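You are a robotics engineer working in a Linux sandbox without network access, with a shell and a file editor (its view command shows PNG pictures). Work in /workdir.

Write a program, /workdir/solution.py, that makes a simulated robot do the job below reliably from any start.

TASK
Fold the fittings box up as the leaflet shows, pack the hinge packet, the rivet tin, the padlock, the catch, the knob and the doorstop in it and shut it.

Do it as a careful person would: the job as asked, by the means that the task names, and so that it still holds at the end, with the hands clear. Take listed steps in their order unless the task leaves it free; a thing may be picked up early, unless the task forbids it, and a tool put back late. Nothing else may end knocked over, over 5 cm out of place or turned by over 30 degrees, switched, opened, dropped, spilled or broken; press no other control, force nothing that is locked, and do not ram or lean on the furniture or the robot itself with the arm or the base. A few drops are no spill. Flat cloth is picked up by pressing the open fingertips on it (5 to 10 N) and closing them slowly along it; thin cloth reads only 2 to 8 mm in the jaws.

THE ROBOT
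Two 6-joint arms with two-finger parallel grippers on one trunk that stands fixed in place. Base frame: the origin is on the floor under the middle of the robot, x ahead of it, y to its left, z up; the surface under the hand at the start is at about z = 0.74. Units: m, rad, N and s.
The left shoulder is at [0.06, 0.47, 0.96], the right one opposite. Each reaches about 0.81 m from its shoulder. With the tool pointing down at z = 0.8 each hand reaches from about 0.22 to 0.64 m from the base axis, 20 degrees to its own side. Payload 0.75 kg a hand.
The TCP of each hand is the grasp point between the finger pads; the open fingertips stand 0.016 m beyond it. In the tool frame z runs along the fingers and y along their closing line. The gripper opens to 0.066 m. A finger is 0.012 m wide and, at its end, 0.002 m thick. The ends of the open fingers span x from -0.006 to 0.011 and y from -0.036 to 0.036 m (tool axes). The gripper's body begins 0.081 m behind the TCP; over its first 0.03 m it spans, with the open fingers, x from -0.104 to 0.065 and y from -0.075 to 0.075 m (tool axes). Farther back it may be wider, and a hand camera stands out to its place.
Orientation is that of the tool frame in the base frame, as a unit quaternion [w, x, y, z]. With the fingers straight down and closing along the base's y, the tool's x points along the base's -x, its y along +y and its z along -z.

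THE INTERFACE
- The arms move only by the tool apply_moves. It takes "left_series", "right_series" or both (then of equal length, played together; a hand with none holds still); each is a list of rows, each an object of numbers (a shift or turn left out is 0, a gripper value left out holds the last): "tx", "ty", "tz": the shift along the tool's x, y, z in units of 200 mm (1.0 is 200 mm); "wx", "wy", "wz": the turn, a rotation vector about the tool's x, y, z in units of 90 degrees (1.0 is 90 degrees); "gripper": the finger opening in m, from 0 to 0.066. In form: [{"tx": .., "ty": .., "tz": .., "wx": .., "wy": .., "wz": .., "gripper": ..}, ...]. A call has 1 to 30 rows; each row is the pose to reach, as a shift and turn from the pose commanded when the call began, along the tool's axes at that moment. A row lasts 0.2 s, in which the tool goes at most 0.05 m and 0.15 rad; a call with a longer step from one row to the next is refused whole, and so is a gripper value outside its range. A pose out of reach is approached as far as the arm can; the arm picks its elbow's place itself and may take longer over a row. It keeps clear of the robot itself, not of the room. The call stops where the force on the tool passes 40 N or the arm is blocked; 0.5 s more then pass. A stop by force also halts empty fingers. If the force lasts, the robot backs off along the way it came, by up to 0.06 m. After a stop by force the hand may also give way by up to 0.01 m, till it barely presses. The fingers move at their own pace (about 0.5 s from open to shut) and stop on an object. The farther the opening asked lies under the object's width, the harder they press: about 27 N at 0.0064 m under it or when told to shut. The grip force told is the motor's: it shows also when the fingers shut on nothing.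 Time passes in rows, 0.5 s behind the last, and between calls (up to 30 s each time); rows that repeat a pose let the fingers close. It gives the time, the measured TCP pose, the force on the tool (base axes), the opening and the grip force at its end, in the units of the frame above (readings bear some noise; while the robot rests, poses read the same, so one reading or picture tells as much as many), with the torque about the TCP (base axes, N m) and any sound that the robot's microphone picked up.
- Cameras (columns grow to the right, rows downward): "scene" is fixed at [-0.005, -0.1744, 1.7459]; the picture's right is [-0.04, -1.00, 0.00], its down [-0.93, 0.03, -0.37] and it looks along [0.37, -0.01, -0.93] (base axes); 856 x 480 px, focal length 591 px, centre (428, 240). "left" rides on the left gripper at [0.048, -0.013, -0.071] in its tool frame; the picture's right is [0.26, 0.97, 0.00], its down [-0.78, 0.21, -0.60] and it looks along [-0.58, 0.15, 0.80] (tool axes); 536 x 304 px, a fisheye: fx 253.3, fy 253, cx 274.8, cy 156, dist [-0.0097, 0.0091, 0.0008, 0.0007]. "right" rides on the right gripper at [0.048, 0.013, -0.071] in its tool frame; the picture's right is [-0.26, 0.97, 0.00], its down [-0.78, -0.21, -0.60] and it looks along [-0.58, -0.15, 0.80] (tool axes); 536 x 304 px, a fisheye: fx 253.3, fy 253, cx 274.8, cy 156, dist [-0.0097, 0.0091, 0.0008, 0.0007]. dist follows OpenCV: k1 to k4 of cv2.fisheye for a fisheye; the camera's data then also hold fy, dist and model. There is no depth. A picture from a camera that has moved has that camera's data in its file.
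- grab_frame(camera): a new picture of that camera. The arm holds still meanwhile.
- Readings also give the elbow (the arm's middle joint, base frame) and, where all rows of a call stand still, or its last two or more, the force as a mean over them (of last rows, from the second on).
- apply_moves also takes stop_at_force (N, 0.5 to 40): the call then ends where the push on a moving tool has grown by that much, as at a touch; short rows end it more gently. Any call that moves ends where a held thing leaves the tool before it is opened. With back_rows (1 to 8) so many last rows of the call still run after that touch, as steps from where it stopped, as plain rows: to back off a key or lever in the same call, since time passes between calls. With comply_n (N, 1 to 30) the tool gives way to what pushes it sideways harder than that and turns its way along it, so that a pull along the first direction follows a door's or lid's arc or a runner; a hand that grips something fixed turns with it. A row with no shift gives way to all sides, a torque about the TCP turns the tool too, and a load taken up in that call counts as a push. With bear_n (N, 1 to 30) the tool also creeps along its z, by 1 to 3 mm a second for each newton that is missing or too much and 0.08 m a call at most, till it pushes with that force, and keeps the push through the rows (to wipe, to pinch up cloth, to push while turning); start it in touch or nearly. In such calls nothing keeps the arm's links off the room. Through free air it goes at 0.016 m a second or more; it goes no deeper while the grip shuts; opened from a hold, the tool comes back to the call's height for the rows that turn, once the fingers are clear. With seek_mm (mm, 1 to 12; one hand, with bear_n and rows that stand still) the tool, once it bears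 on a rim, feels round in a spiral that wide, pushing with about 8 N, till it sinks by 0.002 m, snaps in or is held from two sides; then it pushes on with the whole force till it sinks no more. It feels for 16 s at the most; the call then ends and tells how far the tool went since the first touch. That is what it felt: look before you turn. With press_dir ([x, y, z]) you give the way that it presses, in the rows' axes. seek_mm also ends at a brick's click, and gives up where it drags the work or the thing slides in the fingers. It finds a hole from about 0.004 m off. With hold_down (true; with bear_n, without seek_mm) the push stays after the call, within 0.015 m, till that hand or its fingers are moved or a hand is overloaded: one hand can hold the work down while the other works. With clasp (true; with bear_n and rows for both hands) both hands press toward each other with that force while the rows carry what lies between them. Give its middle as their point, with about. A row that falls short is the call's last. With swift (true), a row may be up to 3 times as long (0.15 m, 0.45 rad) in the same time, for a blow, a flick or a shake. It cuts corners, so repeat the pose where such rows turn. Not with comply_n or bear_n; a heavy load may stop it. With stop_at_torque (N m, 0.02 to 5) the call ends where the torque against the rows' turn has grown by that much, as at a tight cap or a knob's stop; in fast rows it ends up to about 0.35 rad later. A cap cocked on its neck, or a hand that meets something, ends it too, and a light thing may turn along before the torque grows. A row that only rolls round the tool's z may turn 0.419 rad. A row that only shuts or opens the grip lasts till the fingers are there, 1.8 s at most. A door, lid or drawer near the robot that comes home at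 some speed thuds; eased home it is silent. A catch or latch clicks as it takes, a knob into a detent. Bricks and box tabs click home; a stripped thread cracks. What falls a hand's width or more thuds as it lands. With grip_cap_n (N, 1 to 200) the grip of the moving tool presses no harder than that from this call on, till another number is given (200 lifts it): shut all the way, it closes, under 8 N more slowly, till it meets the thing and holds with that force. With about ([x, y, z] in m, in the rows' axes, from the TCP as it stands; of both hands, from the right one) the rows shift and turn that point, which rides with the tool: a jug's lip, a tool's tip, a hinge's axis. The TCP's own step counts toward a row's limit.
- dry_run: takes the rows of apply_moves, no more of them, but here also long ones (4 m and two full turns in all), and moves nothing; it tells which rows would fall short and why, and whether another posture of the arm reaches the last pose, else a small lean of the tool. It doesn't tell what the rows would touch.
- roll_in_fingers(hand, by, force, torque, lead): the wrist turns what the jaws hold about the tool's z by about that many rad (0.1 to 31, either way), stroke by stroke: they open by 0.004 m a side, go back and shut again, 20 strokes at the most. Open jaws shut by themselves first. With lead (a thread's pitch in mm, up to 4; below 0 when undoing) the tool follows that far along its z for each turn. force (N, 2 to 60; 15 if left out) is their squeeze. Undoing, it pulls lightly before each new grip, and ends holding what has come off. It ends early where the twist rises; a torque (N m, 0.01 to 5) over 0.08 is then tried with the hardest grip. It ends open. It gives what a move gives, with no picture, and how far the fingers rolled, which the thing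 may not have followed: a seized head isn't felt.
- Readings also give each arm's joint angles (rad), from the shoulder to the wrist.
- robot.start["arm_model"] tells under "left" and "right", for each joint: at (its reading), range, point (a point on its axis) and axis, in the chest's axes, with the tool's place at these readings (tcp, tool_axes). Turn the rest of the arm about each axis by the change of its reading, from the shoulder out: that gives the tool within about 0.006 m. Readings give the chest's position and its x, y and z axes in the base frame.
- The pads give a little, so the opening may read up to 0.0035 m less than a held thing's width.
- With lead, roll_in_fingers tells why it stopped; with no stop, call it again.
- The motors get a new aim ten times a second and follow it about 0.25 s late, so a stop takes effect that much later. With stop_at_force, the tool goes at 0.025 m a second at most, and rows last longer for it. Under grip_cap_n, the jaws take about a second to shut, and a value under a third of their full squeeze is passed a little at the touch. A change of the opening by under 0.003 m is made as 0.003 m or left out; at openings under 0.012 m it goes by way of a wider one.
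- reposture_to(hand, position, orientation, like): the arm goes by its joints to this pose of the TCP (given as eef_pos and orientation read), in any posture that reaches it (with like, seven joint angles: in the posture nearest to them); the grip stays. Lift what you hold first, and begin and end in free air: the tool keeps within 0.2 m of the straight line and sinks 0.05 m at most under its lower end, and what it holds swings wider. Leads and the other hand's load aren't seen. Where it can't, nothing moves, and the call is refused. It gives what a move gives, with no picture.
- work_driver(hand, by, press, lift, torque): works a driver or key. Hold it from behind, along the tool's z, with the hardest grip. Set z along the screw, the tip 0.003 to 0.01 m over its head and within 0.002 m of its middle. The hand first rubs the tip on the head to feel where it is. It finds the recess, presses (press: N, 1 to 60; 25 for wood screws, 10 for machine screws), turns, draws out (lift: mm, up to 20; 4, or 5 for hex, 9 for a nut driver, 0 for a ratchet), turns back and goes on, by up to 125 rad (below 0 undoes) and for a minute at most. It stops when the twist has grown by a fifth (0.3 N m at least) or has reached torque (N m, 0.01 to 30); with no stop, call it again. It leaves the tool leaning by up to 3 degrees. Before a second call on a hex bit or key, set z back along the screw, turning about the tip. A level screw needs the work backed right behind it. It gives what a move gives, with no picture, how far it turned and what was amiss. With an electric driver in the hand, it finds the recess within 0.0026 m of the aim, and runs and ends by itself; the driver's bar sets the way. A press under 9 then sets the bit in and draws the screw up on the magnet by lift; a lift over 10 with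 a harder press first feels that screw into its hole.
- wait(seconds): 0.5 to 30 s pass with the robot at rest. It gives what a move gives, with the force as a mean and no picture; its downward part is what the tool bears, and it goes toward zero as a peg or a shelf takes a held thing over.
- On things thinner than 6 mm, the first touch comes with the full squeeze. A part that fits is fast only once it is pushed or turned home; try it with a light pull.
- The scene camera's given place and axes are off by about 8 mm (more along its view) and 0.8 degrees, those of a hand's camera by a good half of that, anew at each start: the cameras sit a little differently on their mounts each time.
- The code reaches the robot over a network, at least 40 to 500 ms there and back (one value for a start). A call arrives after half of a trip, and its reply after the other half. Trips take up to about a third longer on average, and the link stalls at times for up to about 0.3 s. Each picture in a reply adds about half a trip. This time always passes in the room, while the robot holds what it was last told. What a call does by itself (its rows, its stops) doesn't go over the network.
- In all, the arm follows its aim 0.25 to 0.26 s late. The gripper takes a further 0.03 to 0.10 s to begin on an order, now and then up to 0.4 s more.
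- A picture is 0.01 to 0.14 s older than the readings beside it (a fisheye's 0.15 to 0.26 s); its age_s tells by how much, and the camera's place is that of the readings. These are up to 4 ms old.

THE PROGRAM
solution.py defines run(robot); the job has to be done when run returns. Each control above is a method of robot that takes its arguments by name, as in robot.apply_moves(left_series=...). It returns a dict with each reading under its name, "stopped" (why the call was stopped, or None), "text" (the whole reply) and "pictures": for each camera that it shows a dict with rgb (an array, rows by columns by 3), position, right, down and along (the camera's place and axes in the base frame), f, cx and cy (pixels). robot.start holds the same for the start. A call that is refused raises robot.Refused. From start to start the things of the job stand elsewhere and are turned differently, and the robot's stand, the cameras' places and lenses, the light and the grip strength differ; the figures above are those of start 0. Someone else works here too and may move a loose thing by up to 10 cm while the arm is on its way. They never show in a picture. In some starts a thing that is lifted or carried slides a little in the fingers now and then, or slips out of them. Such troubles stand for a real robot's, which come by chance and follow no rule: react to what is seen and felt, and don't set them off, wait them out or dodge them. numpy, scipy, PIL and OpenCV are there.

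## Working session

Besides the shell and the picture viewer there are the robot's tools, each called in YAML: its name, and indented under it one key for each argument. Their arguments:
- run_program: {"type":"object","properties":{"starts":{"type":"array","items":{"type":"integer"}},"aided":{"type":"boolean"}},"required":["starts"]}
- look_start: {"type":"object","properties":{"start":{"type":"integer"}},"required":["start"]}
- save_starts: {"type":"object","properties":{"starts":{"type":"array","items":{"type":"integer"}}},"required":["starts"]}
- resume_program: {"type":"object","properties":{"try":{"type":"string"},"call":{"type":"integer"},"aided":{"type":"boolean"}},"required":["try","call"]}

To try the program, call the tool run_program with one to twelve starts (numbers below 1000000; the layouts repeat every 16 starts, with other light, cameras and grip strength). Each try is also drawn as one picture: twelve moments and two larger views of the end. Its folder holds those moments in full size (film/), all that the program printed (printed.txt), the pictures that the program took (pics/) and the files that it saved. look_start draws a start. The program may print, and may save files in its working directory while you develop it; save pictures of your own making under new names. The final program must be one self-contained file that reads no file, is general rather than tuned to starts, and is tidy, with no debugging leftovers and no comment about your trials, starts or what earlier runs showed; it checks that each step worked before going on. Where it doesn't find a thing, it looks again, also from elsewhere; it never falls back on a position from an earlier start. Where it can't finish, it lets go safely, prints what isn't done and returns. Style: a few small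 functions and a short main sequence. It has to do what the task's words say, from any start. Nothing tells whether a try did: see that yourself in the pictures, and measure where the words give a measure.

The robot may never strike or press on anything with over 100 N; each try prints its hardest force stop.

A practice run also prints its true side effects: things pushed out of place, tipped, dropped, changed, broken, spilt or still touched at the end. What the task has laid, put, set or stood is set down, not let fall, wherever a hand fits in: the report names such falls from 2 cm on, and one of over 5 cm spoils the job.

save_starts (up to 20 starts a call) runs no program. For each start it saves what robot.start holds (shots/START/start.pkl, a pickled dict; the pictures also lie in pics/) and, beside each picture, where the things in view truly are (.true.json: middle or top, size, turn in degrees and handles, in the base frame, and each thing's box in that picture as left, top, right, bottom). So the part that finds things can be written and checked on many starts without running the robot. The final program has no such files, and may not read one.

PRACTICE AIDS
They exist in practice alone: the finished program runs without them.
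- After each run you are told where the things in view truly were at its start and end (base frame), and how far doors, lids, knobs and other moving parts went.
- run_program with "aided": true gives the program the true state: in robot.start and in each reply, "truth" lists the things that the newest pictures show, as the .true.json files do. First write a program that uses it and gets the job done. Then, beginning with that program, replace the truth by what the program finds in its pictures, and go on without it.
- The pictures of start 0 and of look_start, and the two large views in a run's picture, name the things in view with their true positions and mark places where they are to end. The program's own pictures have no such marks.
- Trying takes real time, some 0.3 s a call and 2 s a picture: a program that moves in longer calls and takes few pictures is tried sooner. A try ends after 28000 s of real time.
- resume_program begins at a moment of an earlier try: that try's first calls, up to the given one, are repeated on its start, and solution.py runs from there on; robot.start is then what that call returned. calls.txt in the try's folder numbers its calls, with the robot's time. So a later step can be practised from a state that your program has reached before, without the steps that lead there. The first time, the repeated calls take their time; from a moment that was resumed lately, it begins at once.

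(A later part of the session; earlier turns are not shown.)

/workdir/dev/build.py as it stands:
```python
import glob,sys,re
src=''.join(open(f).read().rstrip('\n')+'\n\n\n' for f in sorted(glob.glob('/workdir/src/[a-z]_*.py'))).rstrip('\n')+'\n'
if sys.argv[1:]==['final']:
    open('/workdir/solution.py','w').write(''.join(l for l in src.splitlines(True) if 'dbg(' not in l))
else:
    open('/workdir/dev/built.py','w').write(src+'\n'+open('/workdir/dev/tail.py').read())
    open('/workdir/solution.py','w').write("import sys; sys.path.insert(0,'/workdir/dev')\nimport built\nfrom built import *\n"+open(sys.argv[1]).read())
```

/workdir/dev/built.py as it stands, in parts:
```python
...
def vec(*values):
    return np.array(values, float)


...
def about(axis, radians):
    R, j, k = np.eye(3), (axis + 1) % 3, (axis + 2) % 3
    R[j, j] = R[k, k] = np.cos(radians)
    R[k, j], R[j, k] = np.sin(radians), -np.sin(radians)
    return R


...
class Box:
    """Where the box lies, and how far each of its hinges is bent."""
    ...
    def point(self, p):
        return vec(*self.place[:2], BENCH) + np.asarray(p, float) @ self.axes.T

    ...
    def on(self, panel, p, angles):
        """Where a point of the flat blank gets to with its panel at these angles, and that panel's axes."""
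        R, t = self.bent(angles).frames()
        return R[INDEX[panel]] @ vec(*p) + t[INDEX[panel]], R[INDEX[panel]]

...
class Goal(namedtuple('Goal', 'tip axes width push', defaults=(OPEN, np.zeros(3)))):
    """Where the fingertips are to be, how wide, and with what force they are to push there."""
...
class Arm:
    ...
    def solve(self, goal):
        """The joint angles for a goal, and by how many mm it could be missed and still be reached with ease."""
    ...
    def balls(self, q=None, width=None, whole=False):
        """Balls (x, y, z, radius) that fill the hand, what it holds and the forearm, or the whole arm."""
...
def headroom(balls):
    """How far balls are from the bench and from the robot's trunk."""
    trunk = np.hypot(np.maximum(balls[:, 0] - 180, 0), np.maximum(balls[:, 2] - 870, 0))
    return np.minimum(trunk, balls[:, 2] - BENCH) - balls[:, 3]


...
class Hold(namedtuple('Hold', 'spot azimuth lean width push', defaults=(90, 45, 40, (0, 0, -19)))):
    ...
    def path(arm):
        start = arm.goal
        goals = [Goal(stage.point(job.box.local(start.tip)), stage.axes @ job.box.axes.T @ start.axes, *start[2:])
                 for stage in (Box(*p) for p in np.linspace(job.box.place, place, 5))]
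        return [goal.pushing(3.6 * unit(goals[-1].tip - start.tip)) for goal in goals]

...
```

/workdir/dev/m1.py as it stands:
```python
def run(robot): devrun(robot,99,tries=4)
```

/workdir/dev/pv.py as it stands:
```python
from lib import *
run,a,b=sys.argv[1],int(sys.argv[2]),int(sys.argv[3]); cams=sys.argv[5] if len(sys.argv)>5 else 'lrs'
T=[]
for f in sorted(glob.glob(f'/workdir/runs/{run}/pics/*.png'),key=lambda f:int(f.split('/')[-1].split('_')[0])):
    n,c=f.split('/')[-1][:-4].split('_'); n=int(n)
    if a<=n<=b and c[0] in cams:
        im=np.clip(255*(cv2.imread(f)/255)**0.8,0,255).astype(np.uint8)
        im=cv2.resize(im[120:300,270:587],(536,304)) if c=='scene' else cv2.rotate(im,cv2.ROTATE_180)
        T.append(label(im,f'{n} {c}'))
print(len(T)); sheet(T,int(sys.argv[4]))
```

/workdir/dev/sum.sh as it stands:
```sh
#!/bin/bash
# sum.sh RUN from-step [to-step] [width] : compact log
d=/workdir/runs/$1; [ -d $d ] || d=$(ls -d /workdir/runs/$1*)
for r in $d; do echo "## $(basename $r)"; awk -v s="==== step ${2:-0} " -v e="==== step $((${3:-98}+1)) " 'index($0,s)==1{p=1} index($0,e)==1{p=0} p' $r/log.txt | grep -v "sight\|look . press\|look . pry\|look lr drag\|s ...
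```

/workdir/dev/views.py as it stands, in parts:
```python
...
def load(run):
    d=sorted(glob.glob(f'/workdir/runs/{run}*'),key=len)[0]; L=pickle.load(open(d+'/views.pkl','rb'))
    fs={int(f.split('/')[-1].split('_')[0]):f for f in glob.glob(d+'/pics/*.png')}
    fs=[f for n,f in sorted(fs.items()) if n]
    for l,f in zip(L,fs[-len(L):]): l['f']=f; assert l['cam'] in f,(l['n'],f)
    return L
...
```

View /workdir/tmp/a.png

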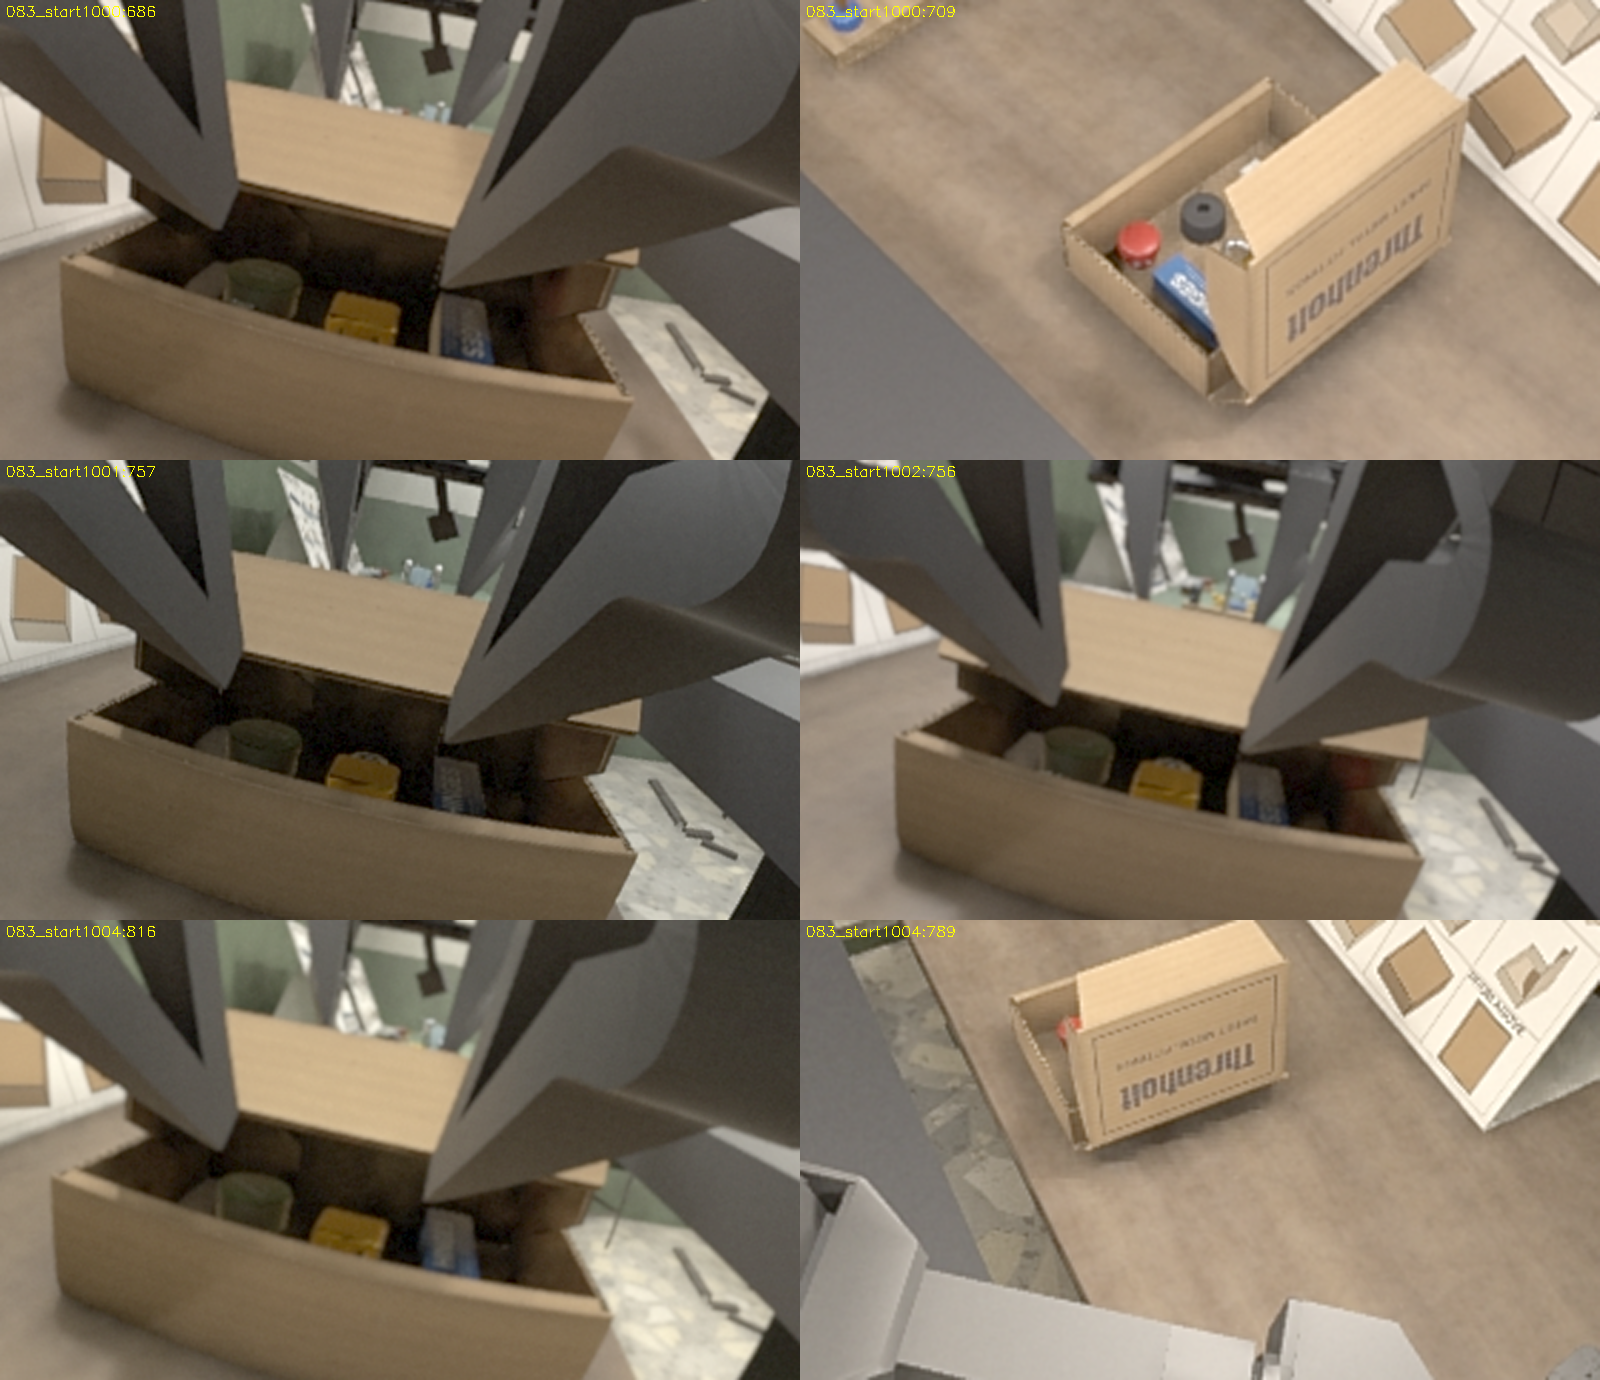

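```bash
cd /workdir/dev; ls ../runs/083_start1004/pics/*.png | xargs -n1 basename | sort -n | sed 's/.png//' | awk -F_ '$1>660 && $1<800' | tr '\n' ' '; python3 pv.py 083_start1004 700 790 4 ls; cd ..; dev/sum.sh 082_start43 9 9 200; dev/sum.sh 082_start45 9 9 200
```

```text
661_right 663_right 665_right 669_scene 672_scene 676_left 694_left 715_left 732_left 747_left 760_left 773_scene 775_left 777_left 780_right 782_right 789_scene 791_left 793_left 796_right 798_right 8
## 082_start43
==== step 9 call 700 t1421 cpu66 21:00 shutting the lid
712 t1444 state raised [378 30 1] B=37 L=6 P=62 nw=99 l[-3 56 54]e[-7 -1 -4]w40F[ 0 -2 14] r[ 3 -82 167]e[ 0 -1 0]w40F[-9 -8 1]
719 t1454 look l tip_lid 0.40 [381 27 0] [ 2.2 -5.1 -0.7] B=88/90 L=62/60 P=47/62
722 t1462 state touched [379 32 1] B=90 L=60 P=64 nw=99 l[ 5 56 117]e[-2 1 -2]w31F[2 0 5] r[ 4 24 110]e[ 1 1 -1]w40F[-2 -4 3]
727 t1469 state backed [379 32 1] B=90 L=60 P=66 nw=99 l[ 4 56 116]e[-2 1 -4]w31F[0 0 5] r[ 2 -82 43]e[1 2 1]w66F[ 9 8 -7]
729 t1472 state 118 [379 32 1] B=84 L=68 P=114 nw=99 l[ 4 31 102]e[-2 -4 4]w31F[-7 8 5] r[ 5 -86 43]e[ 4 -2 1]w66F[ 7 5 -7]
731 t1474 state 78 [379 30 0] B=86 L=82 P=109 nw=99 l[ 4 41 68]e[-2 -1 1]w31F[1 2 6] r[ 6 -84 44]e[ 3 -2 2]w66F[ 6 4 -6]
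735 t1479 look l tuck_flap 0.49 [381 27 0] [ 2.1 -2.9 0.1] B=83/86 L=84/80 P=86/93
738 t1492 state home [379 30 0] B=89 L=94 P=86 nw=99 l[ 1 55 48]e[-5 5 -6]w0F[ 0 0 16] r[ 6 -86 43]e[ 3 -5 1]w66F[ 4 2 -3]
749 t1515 look S review 0.70 [380 28 0] [ 1.3 -1.7 0.4] L=88/94
758 t1542 look S inspect 0.54 [381 30 0] [ 2. -0.2 0.2] B=89/88 L=92/94 P=86/86
## 082_start45
==== step 9 call 705 t1214 cpu68 20:57 shutting the lid
715 t1231 state raised [389 1 -3] B=25 L=33 P=62 nw=97 l[-5 67 58]e[-1 -1 0]w40F[-2 0 17] r[ -1 -69 168]e[2 1 1]w40F[-8 -7 0]
721 t1238 look l tip_lid 0.42 [385 3 -2] [-3.6 1.8 0.6] B=91/90 L=60/62 P=63/62
727 t1247 state touched [389 1 -3] B=90 L=63 P=71 nw=97 l[ -3 62 110]e[-2 -1 0]w31F[-8 8 4] r[ -2 38 110]e[1 2 0]w40F[-3 -5 2]
732 t1253 state backed [389 1 -3] B=90 L=62 P=74 nw=97 l[ -2 61 109]e[-1 -1 -1]w31F[-6 6 4] r[ -4 -76 43]e[-1 1 1]w66F[ 7 6 -8]
734 t1254 state 118 [389 1 -3] B=84 L=68 P=116 nw=97 l[ -2 38 101]e[-1 -4 3]w31F[-8 11 7] r[ -1 -80 43]e[ 2 -2 1]w66F[ 6 4 -7]
736 t1257 state 78 [389 0 -4] B=86 L=81 P=112 nw=97 l[-3 45 69]e[-1 -3 2]w31F[2 2 6] r[ 0 -79 43]e[ 2 -2 1]w66F[ 6 2 -7]
740 t1260 look l tuck_flap 0.54 [385 2 -3] [-4.3 2.1 1.4] B=84/86 L=82/80 P=86/93
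743 t1272 state home [389 0 -4] B=90 L=92 P=88 nw=96 l[-5 60 48]e[-3 6 -7]w0F[ 2 0 14] r[ 2 -81 43]e[ 3 -5 1]w66F[ 3 2 -4]
754 t1292 look S review 0.62 [387 6 -2] [-1.8 4.6 0.7]
763 t1316 look S inspect 0.56 [386 5 -2] [-3.3 3.8 0.6] B=88/88 L=93/94 P=80/85 fbe=83/90 nbe=84/90
```

View /workdir/tmp/a.png

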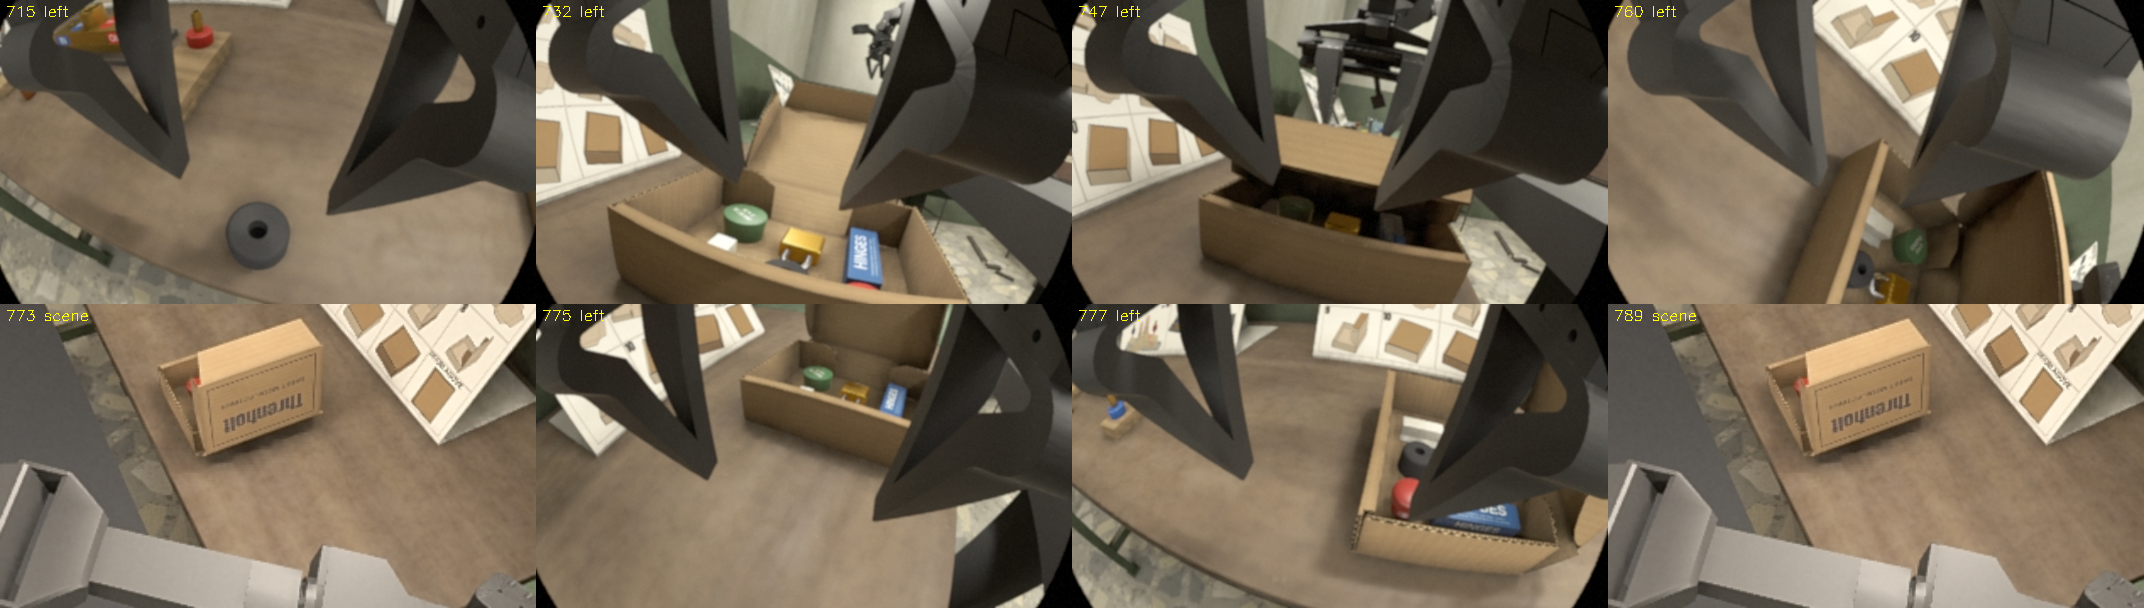

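```bash
cd /workdir && ls runs/08[012]*/ck6.pkl; cat > dev/t5.py <<'E'
import sys,pickle,glob
sys.path.insert(0,'/workdir/dev')
from built import *
np.set_printoptions(suppress=True,linewidth=200,precision=2)
def wing_goal(box,s,angle,flip,b,r=26,v=-228,back=0):
    name=('far' if s>0 else 'near')+' wing'
    p,axes=box.on(name,(s*(92.3+r),v,0),{name:angle})
    z=np.cos(np.radians(b))*axes[:,1]-np.sin(np.radians(b))*s*axes[:,0]; y=flip*axes[:,2]
    return Goal(box.point(p-back*z),box.axes@vec(np.cross(y,z),y,z).T,0)
J=[pickle.load(open(f,'rb'))[0] for f in sorted(glob.glob('/workdir/runs/08[02]*/ck6.pkl'))]
trees=[cKDTree(j.room.boards) for j in J]
print([round(j.room.boards[abs(j.room.boards[:,1]+200)<100][:,0].min()) if (abs(j.room.boards[:,1]+200)<100).any() else None for j in J])
arm=J[0].right; arm.offsets=np.zeros(6)
for B in (39,55):
  box=Box(385,5,0,{'back':B})
  for s in (1,-1):
    for flip in (1,-1):
        for b in (15,30,45):
            R=[];C=[];Q=[]
            for a,bk in ((0,45),(0,0),(30,0),(60,0),(90,0),(125,0),(160,0),(90,45)):
                g=wing_goal(box,s,a,flip,b,back=bk); q,e=arm.solve(g); R.append(round(e)); Q.append(q[5]); bl=arm.balls(q,30)
                C.append(round(min(min((t.query(bl[:,:3])[0]-bl[:,3]).min() for t in trees),headroom(bl).min())))
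            print(B,s,flip,b,'ease',R,'clear',C,'q6',np.round(Q,1))
E
python3 dev/build.py dev/m1.py; cd dev; python3 t5.py
```

```text
runs/080_start0/ck6.pkl
runs/080_start1/ck6.pkl
runs/080_start2/ck6.pkl
runs/080_start3/ck6.pkl
runs/080_start6/ck6.pkl
runs/080_start8/ck6.pkl
runs/082_start36/ck6.pkl
runs/082_start37/ck6.pkl
runs/082_start39/ck6.pkl
runs/082_start41/ck6.pkl
runs/082_start42/ck6.pkl
runs/082_start43/ck6.pkl
runs/082_start44/ck6.pkl
runs/082_start45/ck6.pkl
runs/082_start46/ck6.pkl
runs/082_start47/ck6.pkl
[622, 645, 620, 619, 612, 542, 621, 618, 623, 603, 649, 639, 626, 640, 555, 608]
39 1 1 15 ease [81, 87, 90, 110, 146, 154, 69, 148] clear [40, 19, 25, 68, 90, 107, 91, 114] q6 [-0.3 -0.3 -0.7 -1.1 -1.6 -2.4  2.8 -1.6]
39 1 1 30 ease [16, 32, 36, 67, 120, 99, 41, 116] clear [4, -9, 6, 52, 94, 106, 90, 116] q6 [-0.1 -0.1 -0.5 -0.9 -1.3 -1.9  2.3 -1.3]
39 1 1 45 ease [-42, -43, -14, 24, 89, 112, -99, 80] clear [-3, -29, 2, 41, 100, 106, 89, 122] q6 [ 0.1  0.1 -0.3 -0.7 -1.  -1.1  0.9 -1. ]
39 1 -1 15 ease [48, 55, 96, 116, 149, 156, 136, 150] clear [67, 41, 54, 72, 90, 103, 90, 113] q6 [ 2.9  2.8  2.4  2.   1.5  0.7 -0.3  1.5]
39 1 -1 30 ease [-9, 10, 42, 72, 123, 100, 44, 120] clear [35, 13, 37, 56, 93, 105, 91, 115] q6 [ 3.1  3.   2.6  2.2  1.9  1.3 -0.8  1.9]
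39 1 -1 45 ease [-37, -42, -8, 29, 93, 110, -113, 84] clear [21, -4, 30, 43, 99, 106, 91, 121] q6 [-3.1 -3.1  2.8  2.4  2.1  2.  -2.2  2.1]
39 -1 1 15 ease [91, 23, 76, 78, 133, 198, 220, 169] clear [24, 2, 19, 38, 69, 73, 69, 89] q6 [-1.2 -1.5 -0.5  0.6  1.4  1.9  2.3  1.5]
39 -1 1 30 ease [-218, -219, -105, 42, 154, 227, 160, 196] clear [-9, -17, 4, 42, 73, 104, 91, 95] q6 [-1.9 -2.  -1.8  1.9  2.   2.2  2.5  2. ]
39 -1 1 45 ease [18, -39, 97, 119, 193, 175, 124, 192] clear [-26, -24, -3, 39, 76, 106, 91, 97] q6 [-2.2 -2.2 -2.7  2.6  2.4  2.4  2.6  2.4]
39 -1 -1 15 ease [86, 9, 71, 75, 133, 200, 248, 170] clear [20, -7, 15, 39, 71, 99, 91, 91] q6 [ 1.9  1.7  2.6 -2.5 -1.7 -1.2 -0.8 -1.6]
39 -1 -1 30 ease [-206, -212, -70, 44, 157, 220, 204, 198] clear [-15, -27, 1, 42, 75, 106, 90, 96] q6 [ 1.2  1.2  1.2 -1.2 -1.1 -0.9 -0.6 -1.1]
39 -1 -1 45 ease [28, -29, 104, 123, 223, 170, 151, 211] clear [-30, -34, -4, 38, 76, 106, 89, 97] q6 [ 0.9  1.   0.4 -0.5 -0.7 -0.7 -0.5 -0.7]
55 1 1 15 ease [51, 60, 53, 65, 94, 143, 116, 90] clear [18, 6, 47, 78, 110, 133, 122, 130] q6 [ 0.1  0.1 -0.3 -0.7 -1.1 -1.7 -2.6 -1.1]
55 1 1 30 ease [-9, 9, -1, 17, 61, 136, 39, 50] clear [-21, -22, 25, 71, 116, 133, 121, 138] q6 [ 0.3  0.2 -0.1 -0.6 -0.9 -1.3 -1.8 -0.9]
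55 1 1 45 ease [-63, -37, -50, -28, 27, 122, 73, 10] clear [-14, -17, 38, 77, 116, 132, 116, 139] q6 [ 0.3  0.3 -0.1 -0.5 -0.8 -1.  -0.7 -0.9]
55 1 -1 15 ease [-1, -7, 53, 71, 98, 143, 120, 94] clear [55, 46, 73, 80, 108, 129, 122, 128] q6 [-3.  -3.   2.8  2.4  2.   1.4  0.6  2. ]
55 1 -1 30 ease [-3, 15, 5, 22, 65, 137, 41, 54] clear [19, 23, 49, 73, 115, 132, 122, 137] q6 [-2.8 -2.9  3.   2.6  2.2  1.8  1.3  2.2]
55 1 -1 45 ease [-58, -32, -45, -23, 31, 124, 70, 14] clear [30, 26, 59, 77, 115, 133, 123, 138] q6 [-2.8 -2.8  3.   2.6  2.3  2.1  2.4  2.3]
55 -1 1 15 ease [43, 6, 57, 124, 181, 140, 36, 221] clear [68, 43, 55, 68, 86, 105, 104, 106] q6 [0.4 0.  1.3 1.8 2.2 2.6 2.9 2.2]
55 -1 1 30 ease [36, -17, 90, 181, 166, 94, 16, 166] clear [46, 24, 45, 65, 87, 109, 122, 108] q6 [ 2.6 -3.1  2.4  2.3  2.5  2.7  3.   2.5]
55 -1 1 45 ease [-29, 13, 77, 134, 124, 70, 2, 125] clear [24, 3, 33, 59, 87, 110, 123, 108] q6 [ 3.1 -3.   2.8  2.6  2.6  2.8  3.   2.6]
55 -1 -1 15 ease [38, -27, 56, 126, 184, 209, 211, 223] clear [63, 39, 51, 67, 87, 112, 122, 107] q6 [-2.7 -3.1 -1.8 -1.3 -0.9 -0.6 -0.2 -0.9]
55 -1 -1 30 ease [42, 37, 93, 183, 186, 155, 159, 172] clear [40, 14, 40, 63, 87, 113, 121, 108] q6 [-0.5  0.1 -0.8 -0.8 -0.7 -0.4 -0.2 -0.7]
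55 -1 -1 45 ease [140, 152, 181, 203, 142, 105, 110, 121] clear [10, -16, 28, 57, 87, 113, 119, 108] q6 [ 0.   0.2 -0.4 -0.6 -0.5 -0.3 -0.1 -0.5]
```

```bash
cd /workdir && cat > dev/t5.py <<'E'
import sys,pickle,glob
sys.path.insert(0,'/workdir/dev')
from built import *
np.set_printoptions(suppress=True,linewidth=200,precision=2)
def wg(box,s,B,Bw,e,n,roll,flip,b,back=0,v=-230):
    p=box.on('lid',(s*(92.3+e),v,n),{'back':B})[0]
    ax=box.on('lid',(0,0,0),{'back':Bw})[1]@about(1,-s*np.radians(roll))
    z=np.cos(np.radians(b))*ax[:,1]-np.sin(np.radians(b))*s*ax[:,0]; y=flip*ax[:,2]
    return Goal(box.point(p-back*z),box.axes@vec(np.cross(y,z),y,z).T,0)
J=[pickle.load(open(f,'rb'))[0] for f in sorted(glob.glob('/workdir/runs/08[02]*/ck6.pkl'))]
tree=cKDTree(np.vstack([j.room.boards for j in J]))
arm=J[0].right; arm.offsets=np.zeros(6)
c,sn=lambda a:np.cos(np.radians(a)),lambda a:np.sin(np.radians(a))
for stage in (1,2):
  for s in (1,-1):
    out=[]
    for Bw,flip,b in product((45,55,65,75),(1,-1),(-10,0,10,20)):
        R=[];C=[];jump=0
        for x,y,yaw in ((385,5,0),(392,15,-2),(378,-5,2),(392,-5,2),(378,15,-2)):
            box=Box(x,y,yaw,{'back':39}); Q=[]
            if stage==1: G=[wg(box,s,39,Bw,26,0,10,flip,b,45),wg(box,s,39,Bw,26,0,10,flip,b)]+[wg(box,s,Bw,Bw,26*c(a),26*sn(a),a,flip,b) for a in range(10,141,10)]+[wg(box,s,Bw,Bw,26*c(80),26*sn(80),80,flip,b,50)]
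            else: G=[wg(box,s,39,Bw,5,-5,-52,flip,b,45),wg(box,s,39,Bw,5,-5,-52,flip,b)]+[wg(box,s,Bw,Bw,-22*c(h)**2,22*c(h)*sn(h),-h,flip,b) for h in range(52,0,-7)]+[wg(box,s,Bw,Bw,10,0,-45,flip,b,45)]
            for g in G:
                q,e=arm.solve(g); R.append(round(e)); Q.append(q); bl=arm.balls(q,40 if stage==1 else 60)
                C.append(round(min((tree.query(bl[:,:3])[0]-bl[:,3]).min(),headroom(bl).min())))
            jump=max(jump,abs(np.diff(Q,axis=0)).max())
        out.append((min(min(R),2*min(C)) if jump<2 else -99,Bw,flip,b,min(R),min(C),round(jump,1),np.round([Q[0][5],Q[-2][5]],1)))
    print('stage',stage,'side',s)
    for o in sorted(out,key=lambda o:-o[0])[:10]: print('  ',*o)
E
cd dev; python3 t5.py
```

```text
stage 1 side 1
   118 45 -1 -10 137 59 0.9 [2.4 0.3]
   108 55 1 -10 122 54 1.0 [-0.3 -2.5]
   94 45 -1 0 94 58 1.1 [2.6 0.4]
   94 65 1 -10 94 50 1.0 [-0.  -2.2]
   66 45 1 0 74 33 1.2 [-0.5 -2.7]
   60 55 1 0 96 30 1.1 [-0.2 -2.3]
   60 75 1 -10 60 49 1.1 [ 0.3 -1.9]
   57 45 -1 10 57 40 1.3 [2.8 0.5]
   56 45 1 -10 56 54 1.0 [-0.7 -2.8]
   50 65 1 0 67 25 1.1 [ 0. -2.]
stage 1 side -1
   104 75 -1 -10 111 52 1.2 [-2.4  0.2]
   84 75 -1 0 142 42 1.0 [-2.2  0.2]
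   72 55 1 0 96 36 0.9 [0.1 2.5]
   68 55 1 -10 71 34 0.9 [0.  2.1]
   62 75 -1 10 104 31 0.8 [-1.8  0.2]
   54 45 1 0 124 27 0.9 [-0.4  1.9]
   48 65 -1 0 48 38 0.9 [-2.5 -0.1]
   46 65 -1 10 46 27 0.8 [-2.1 -0.1]
   40 75 -1 20 82 20 0.7 [-1.4  0.2]
   34 45 1 10 47 17 0.8 [-0.5  2.2]
stage 2 side 1
   134 45 1 -10 135 67 1.1 [ 0.7 -0.5]
   129 55 1 -10 129 67 1.0 [1.  0.1]
   128 45 1 0 138 64 0.8 [ 0.5 -0.3]
   115 55 1 0 115 65 0.8 [0.8 0.1]
   95 65 1 -10 95 66 0.8 [1.3 0.6]
   92 45 1 10 113 46 0.7 [ 0.4 -0.2]
   92 55 1 10 96 46 0.6 [0.7 0.1]
   84 65 1 0 84 65 0.7 [1.1 0.4]
   83 65 -1 -10 83 71 0.8 [-1.8 -2.6]
   70 65 1 10 70 56 0.6 [0.9 0.4]
stage 2 side -1
   112 65 1 -10 175 56 0.5 [-0.4  0.4]
   110 55 1 -10 149 55 0.5 [-0.7 -0. ]
   110 75 1 -10 130 55 0.5 [-0.2  0.7]
   106 45 1 -10 151 53 0.5 [-1.1 -0.5]
   96 65 1 0 111 48 0.6 [-0.6  0.5]
   96 75 1 0 148 48 0.7 [-0.2  0.8]
   86 55 1 0 106 43 0.6 [-1. -0.]
   78 45 1 0 137 39 0.7 [-1.5 -0.6]
   76 75 1 10 76 40 0.9 [-0.3  1. ]
   59 65 1 10 59 34 0.9 [-0.9  0.7]
```

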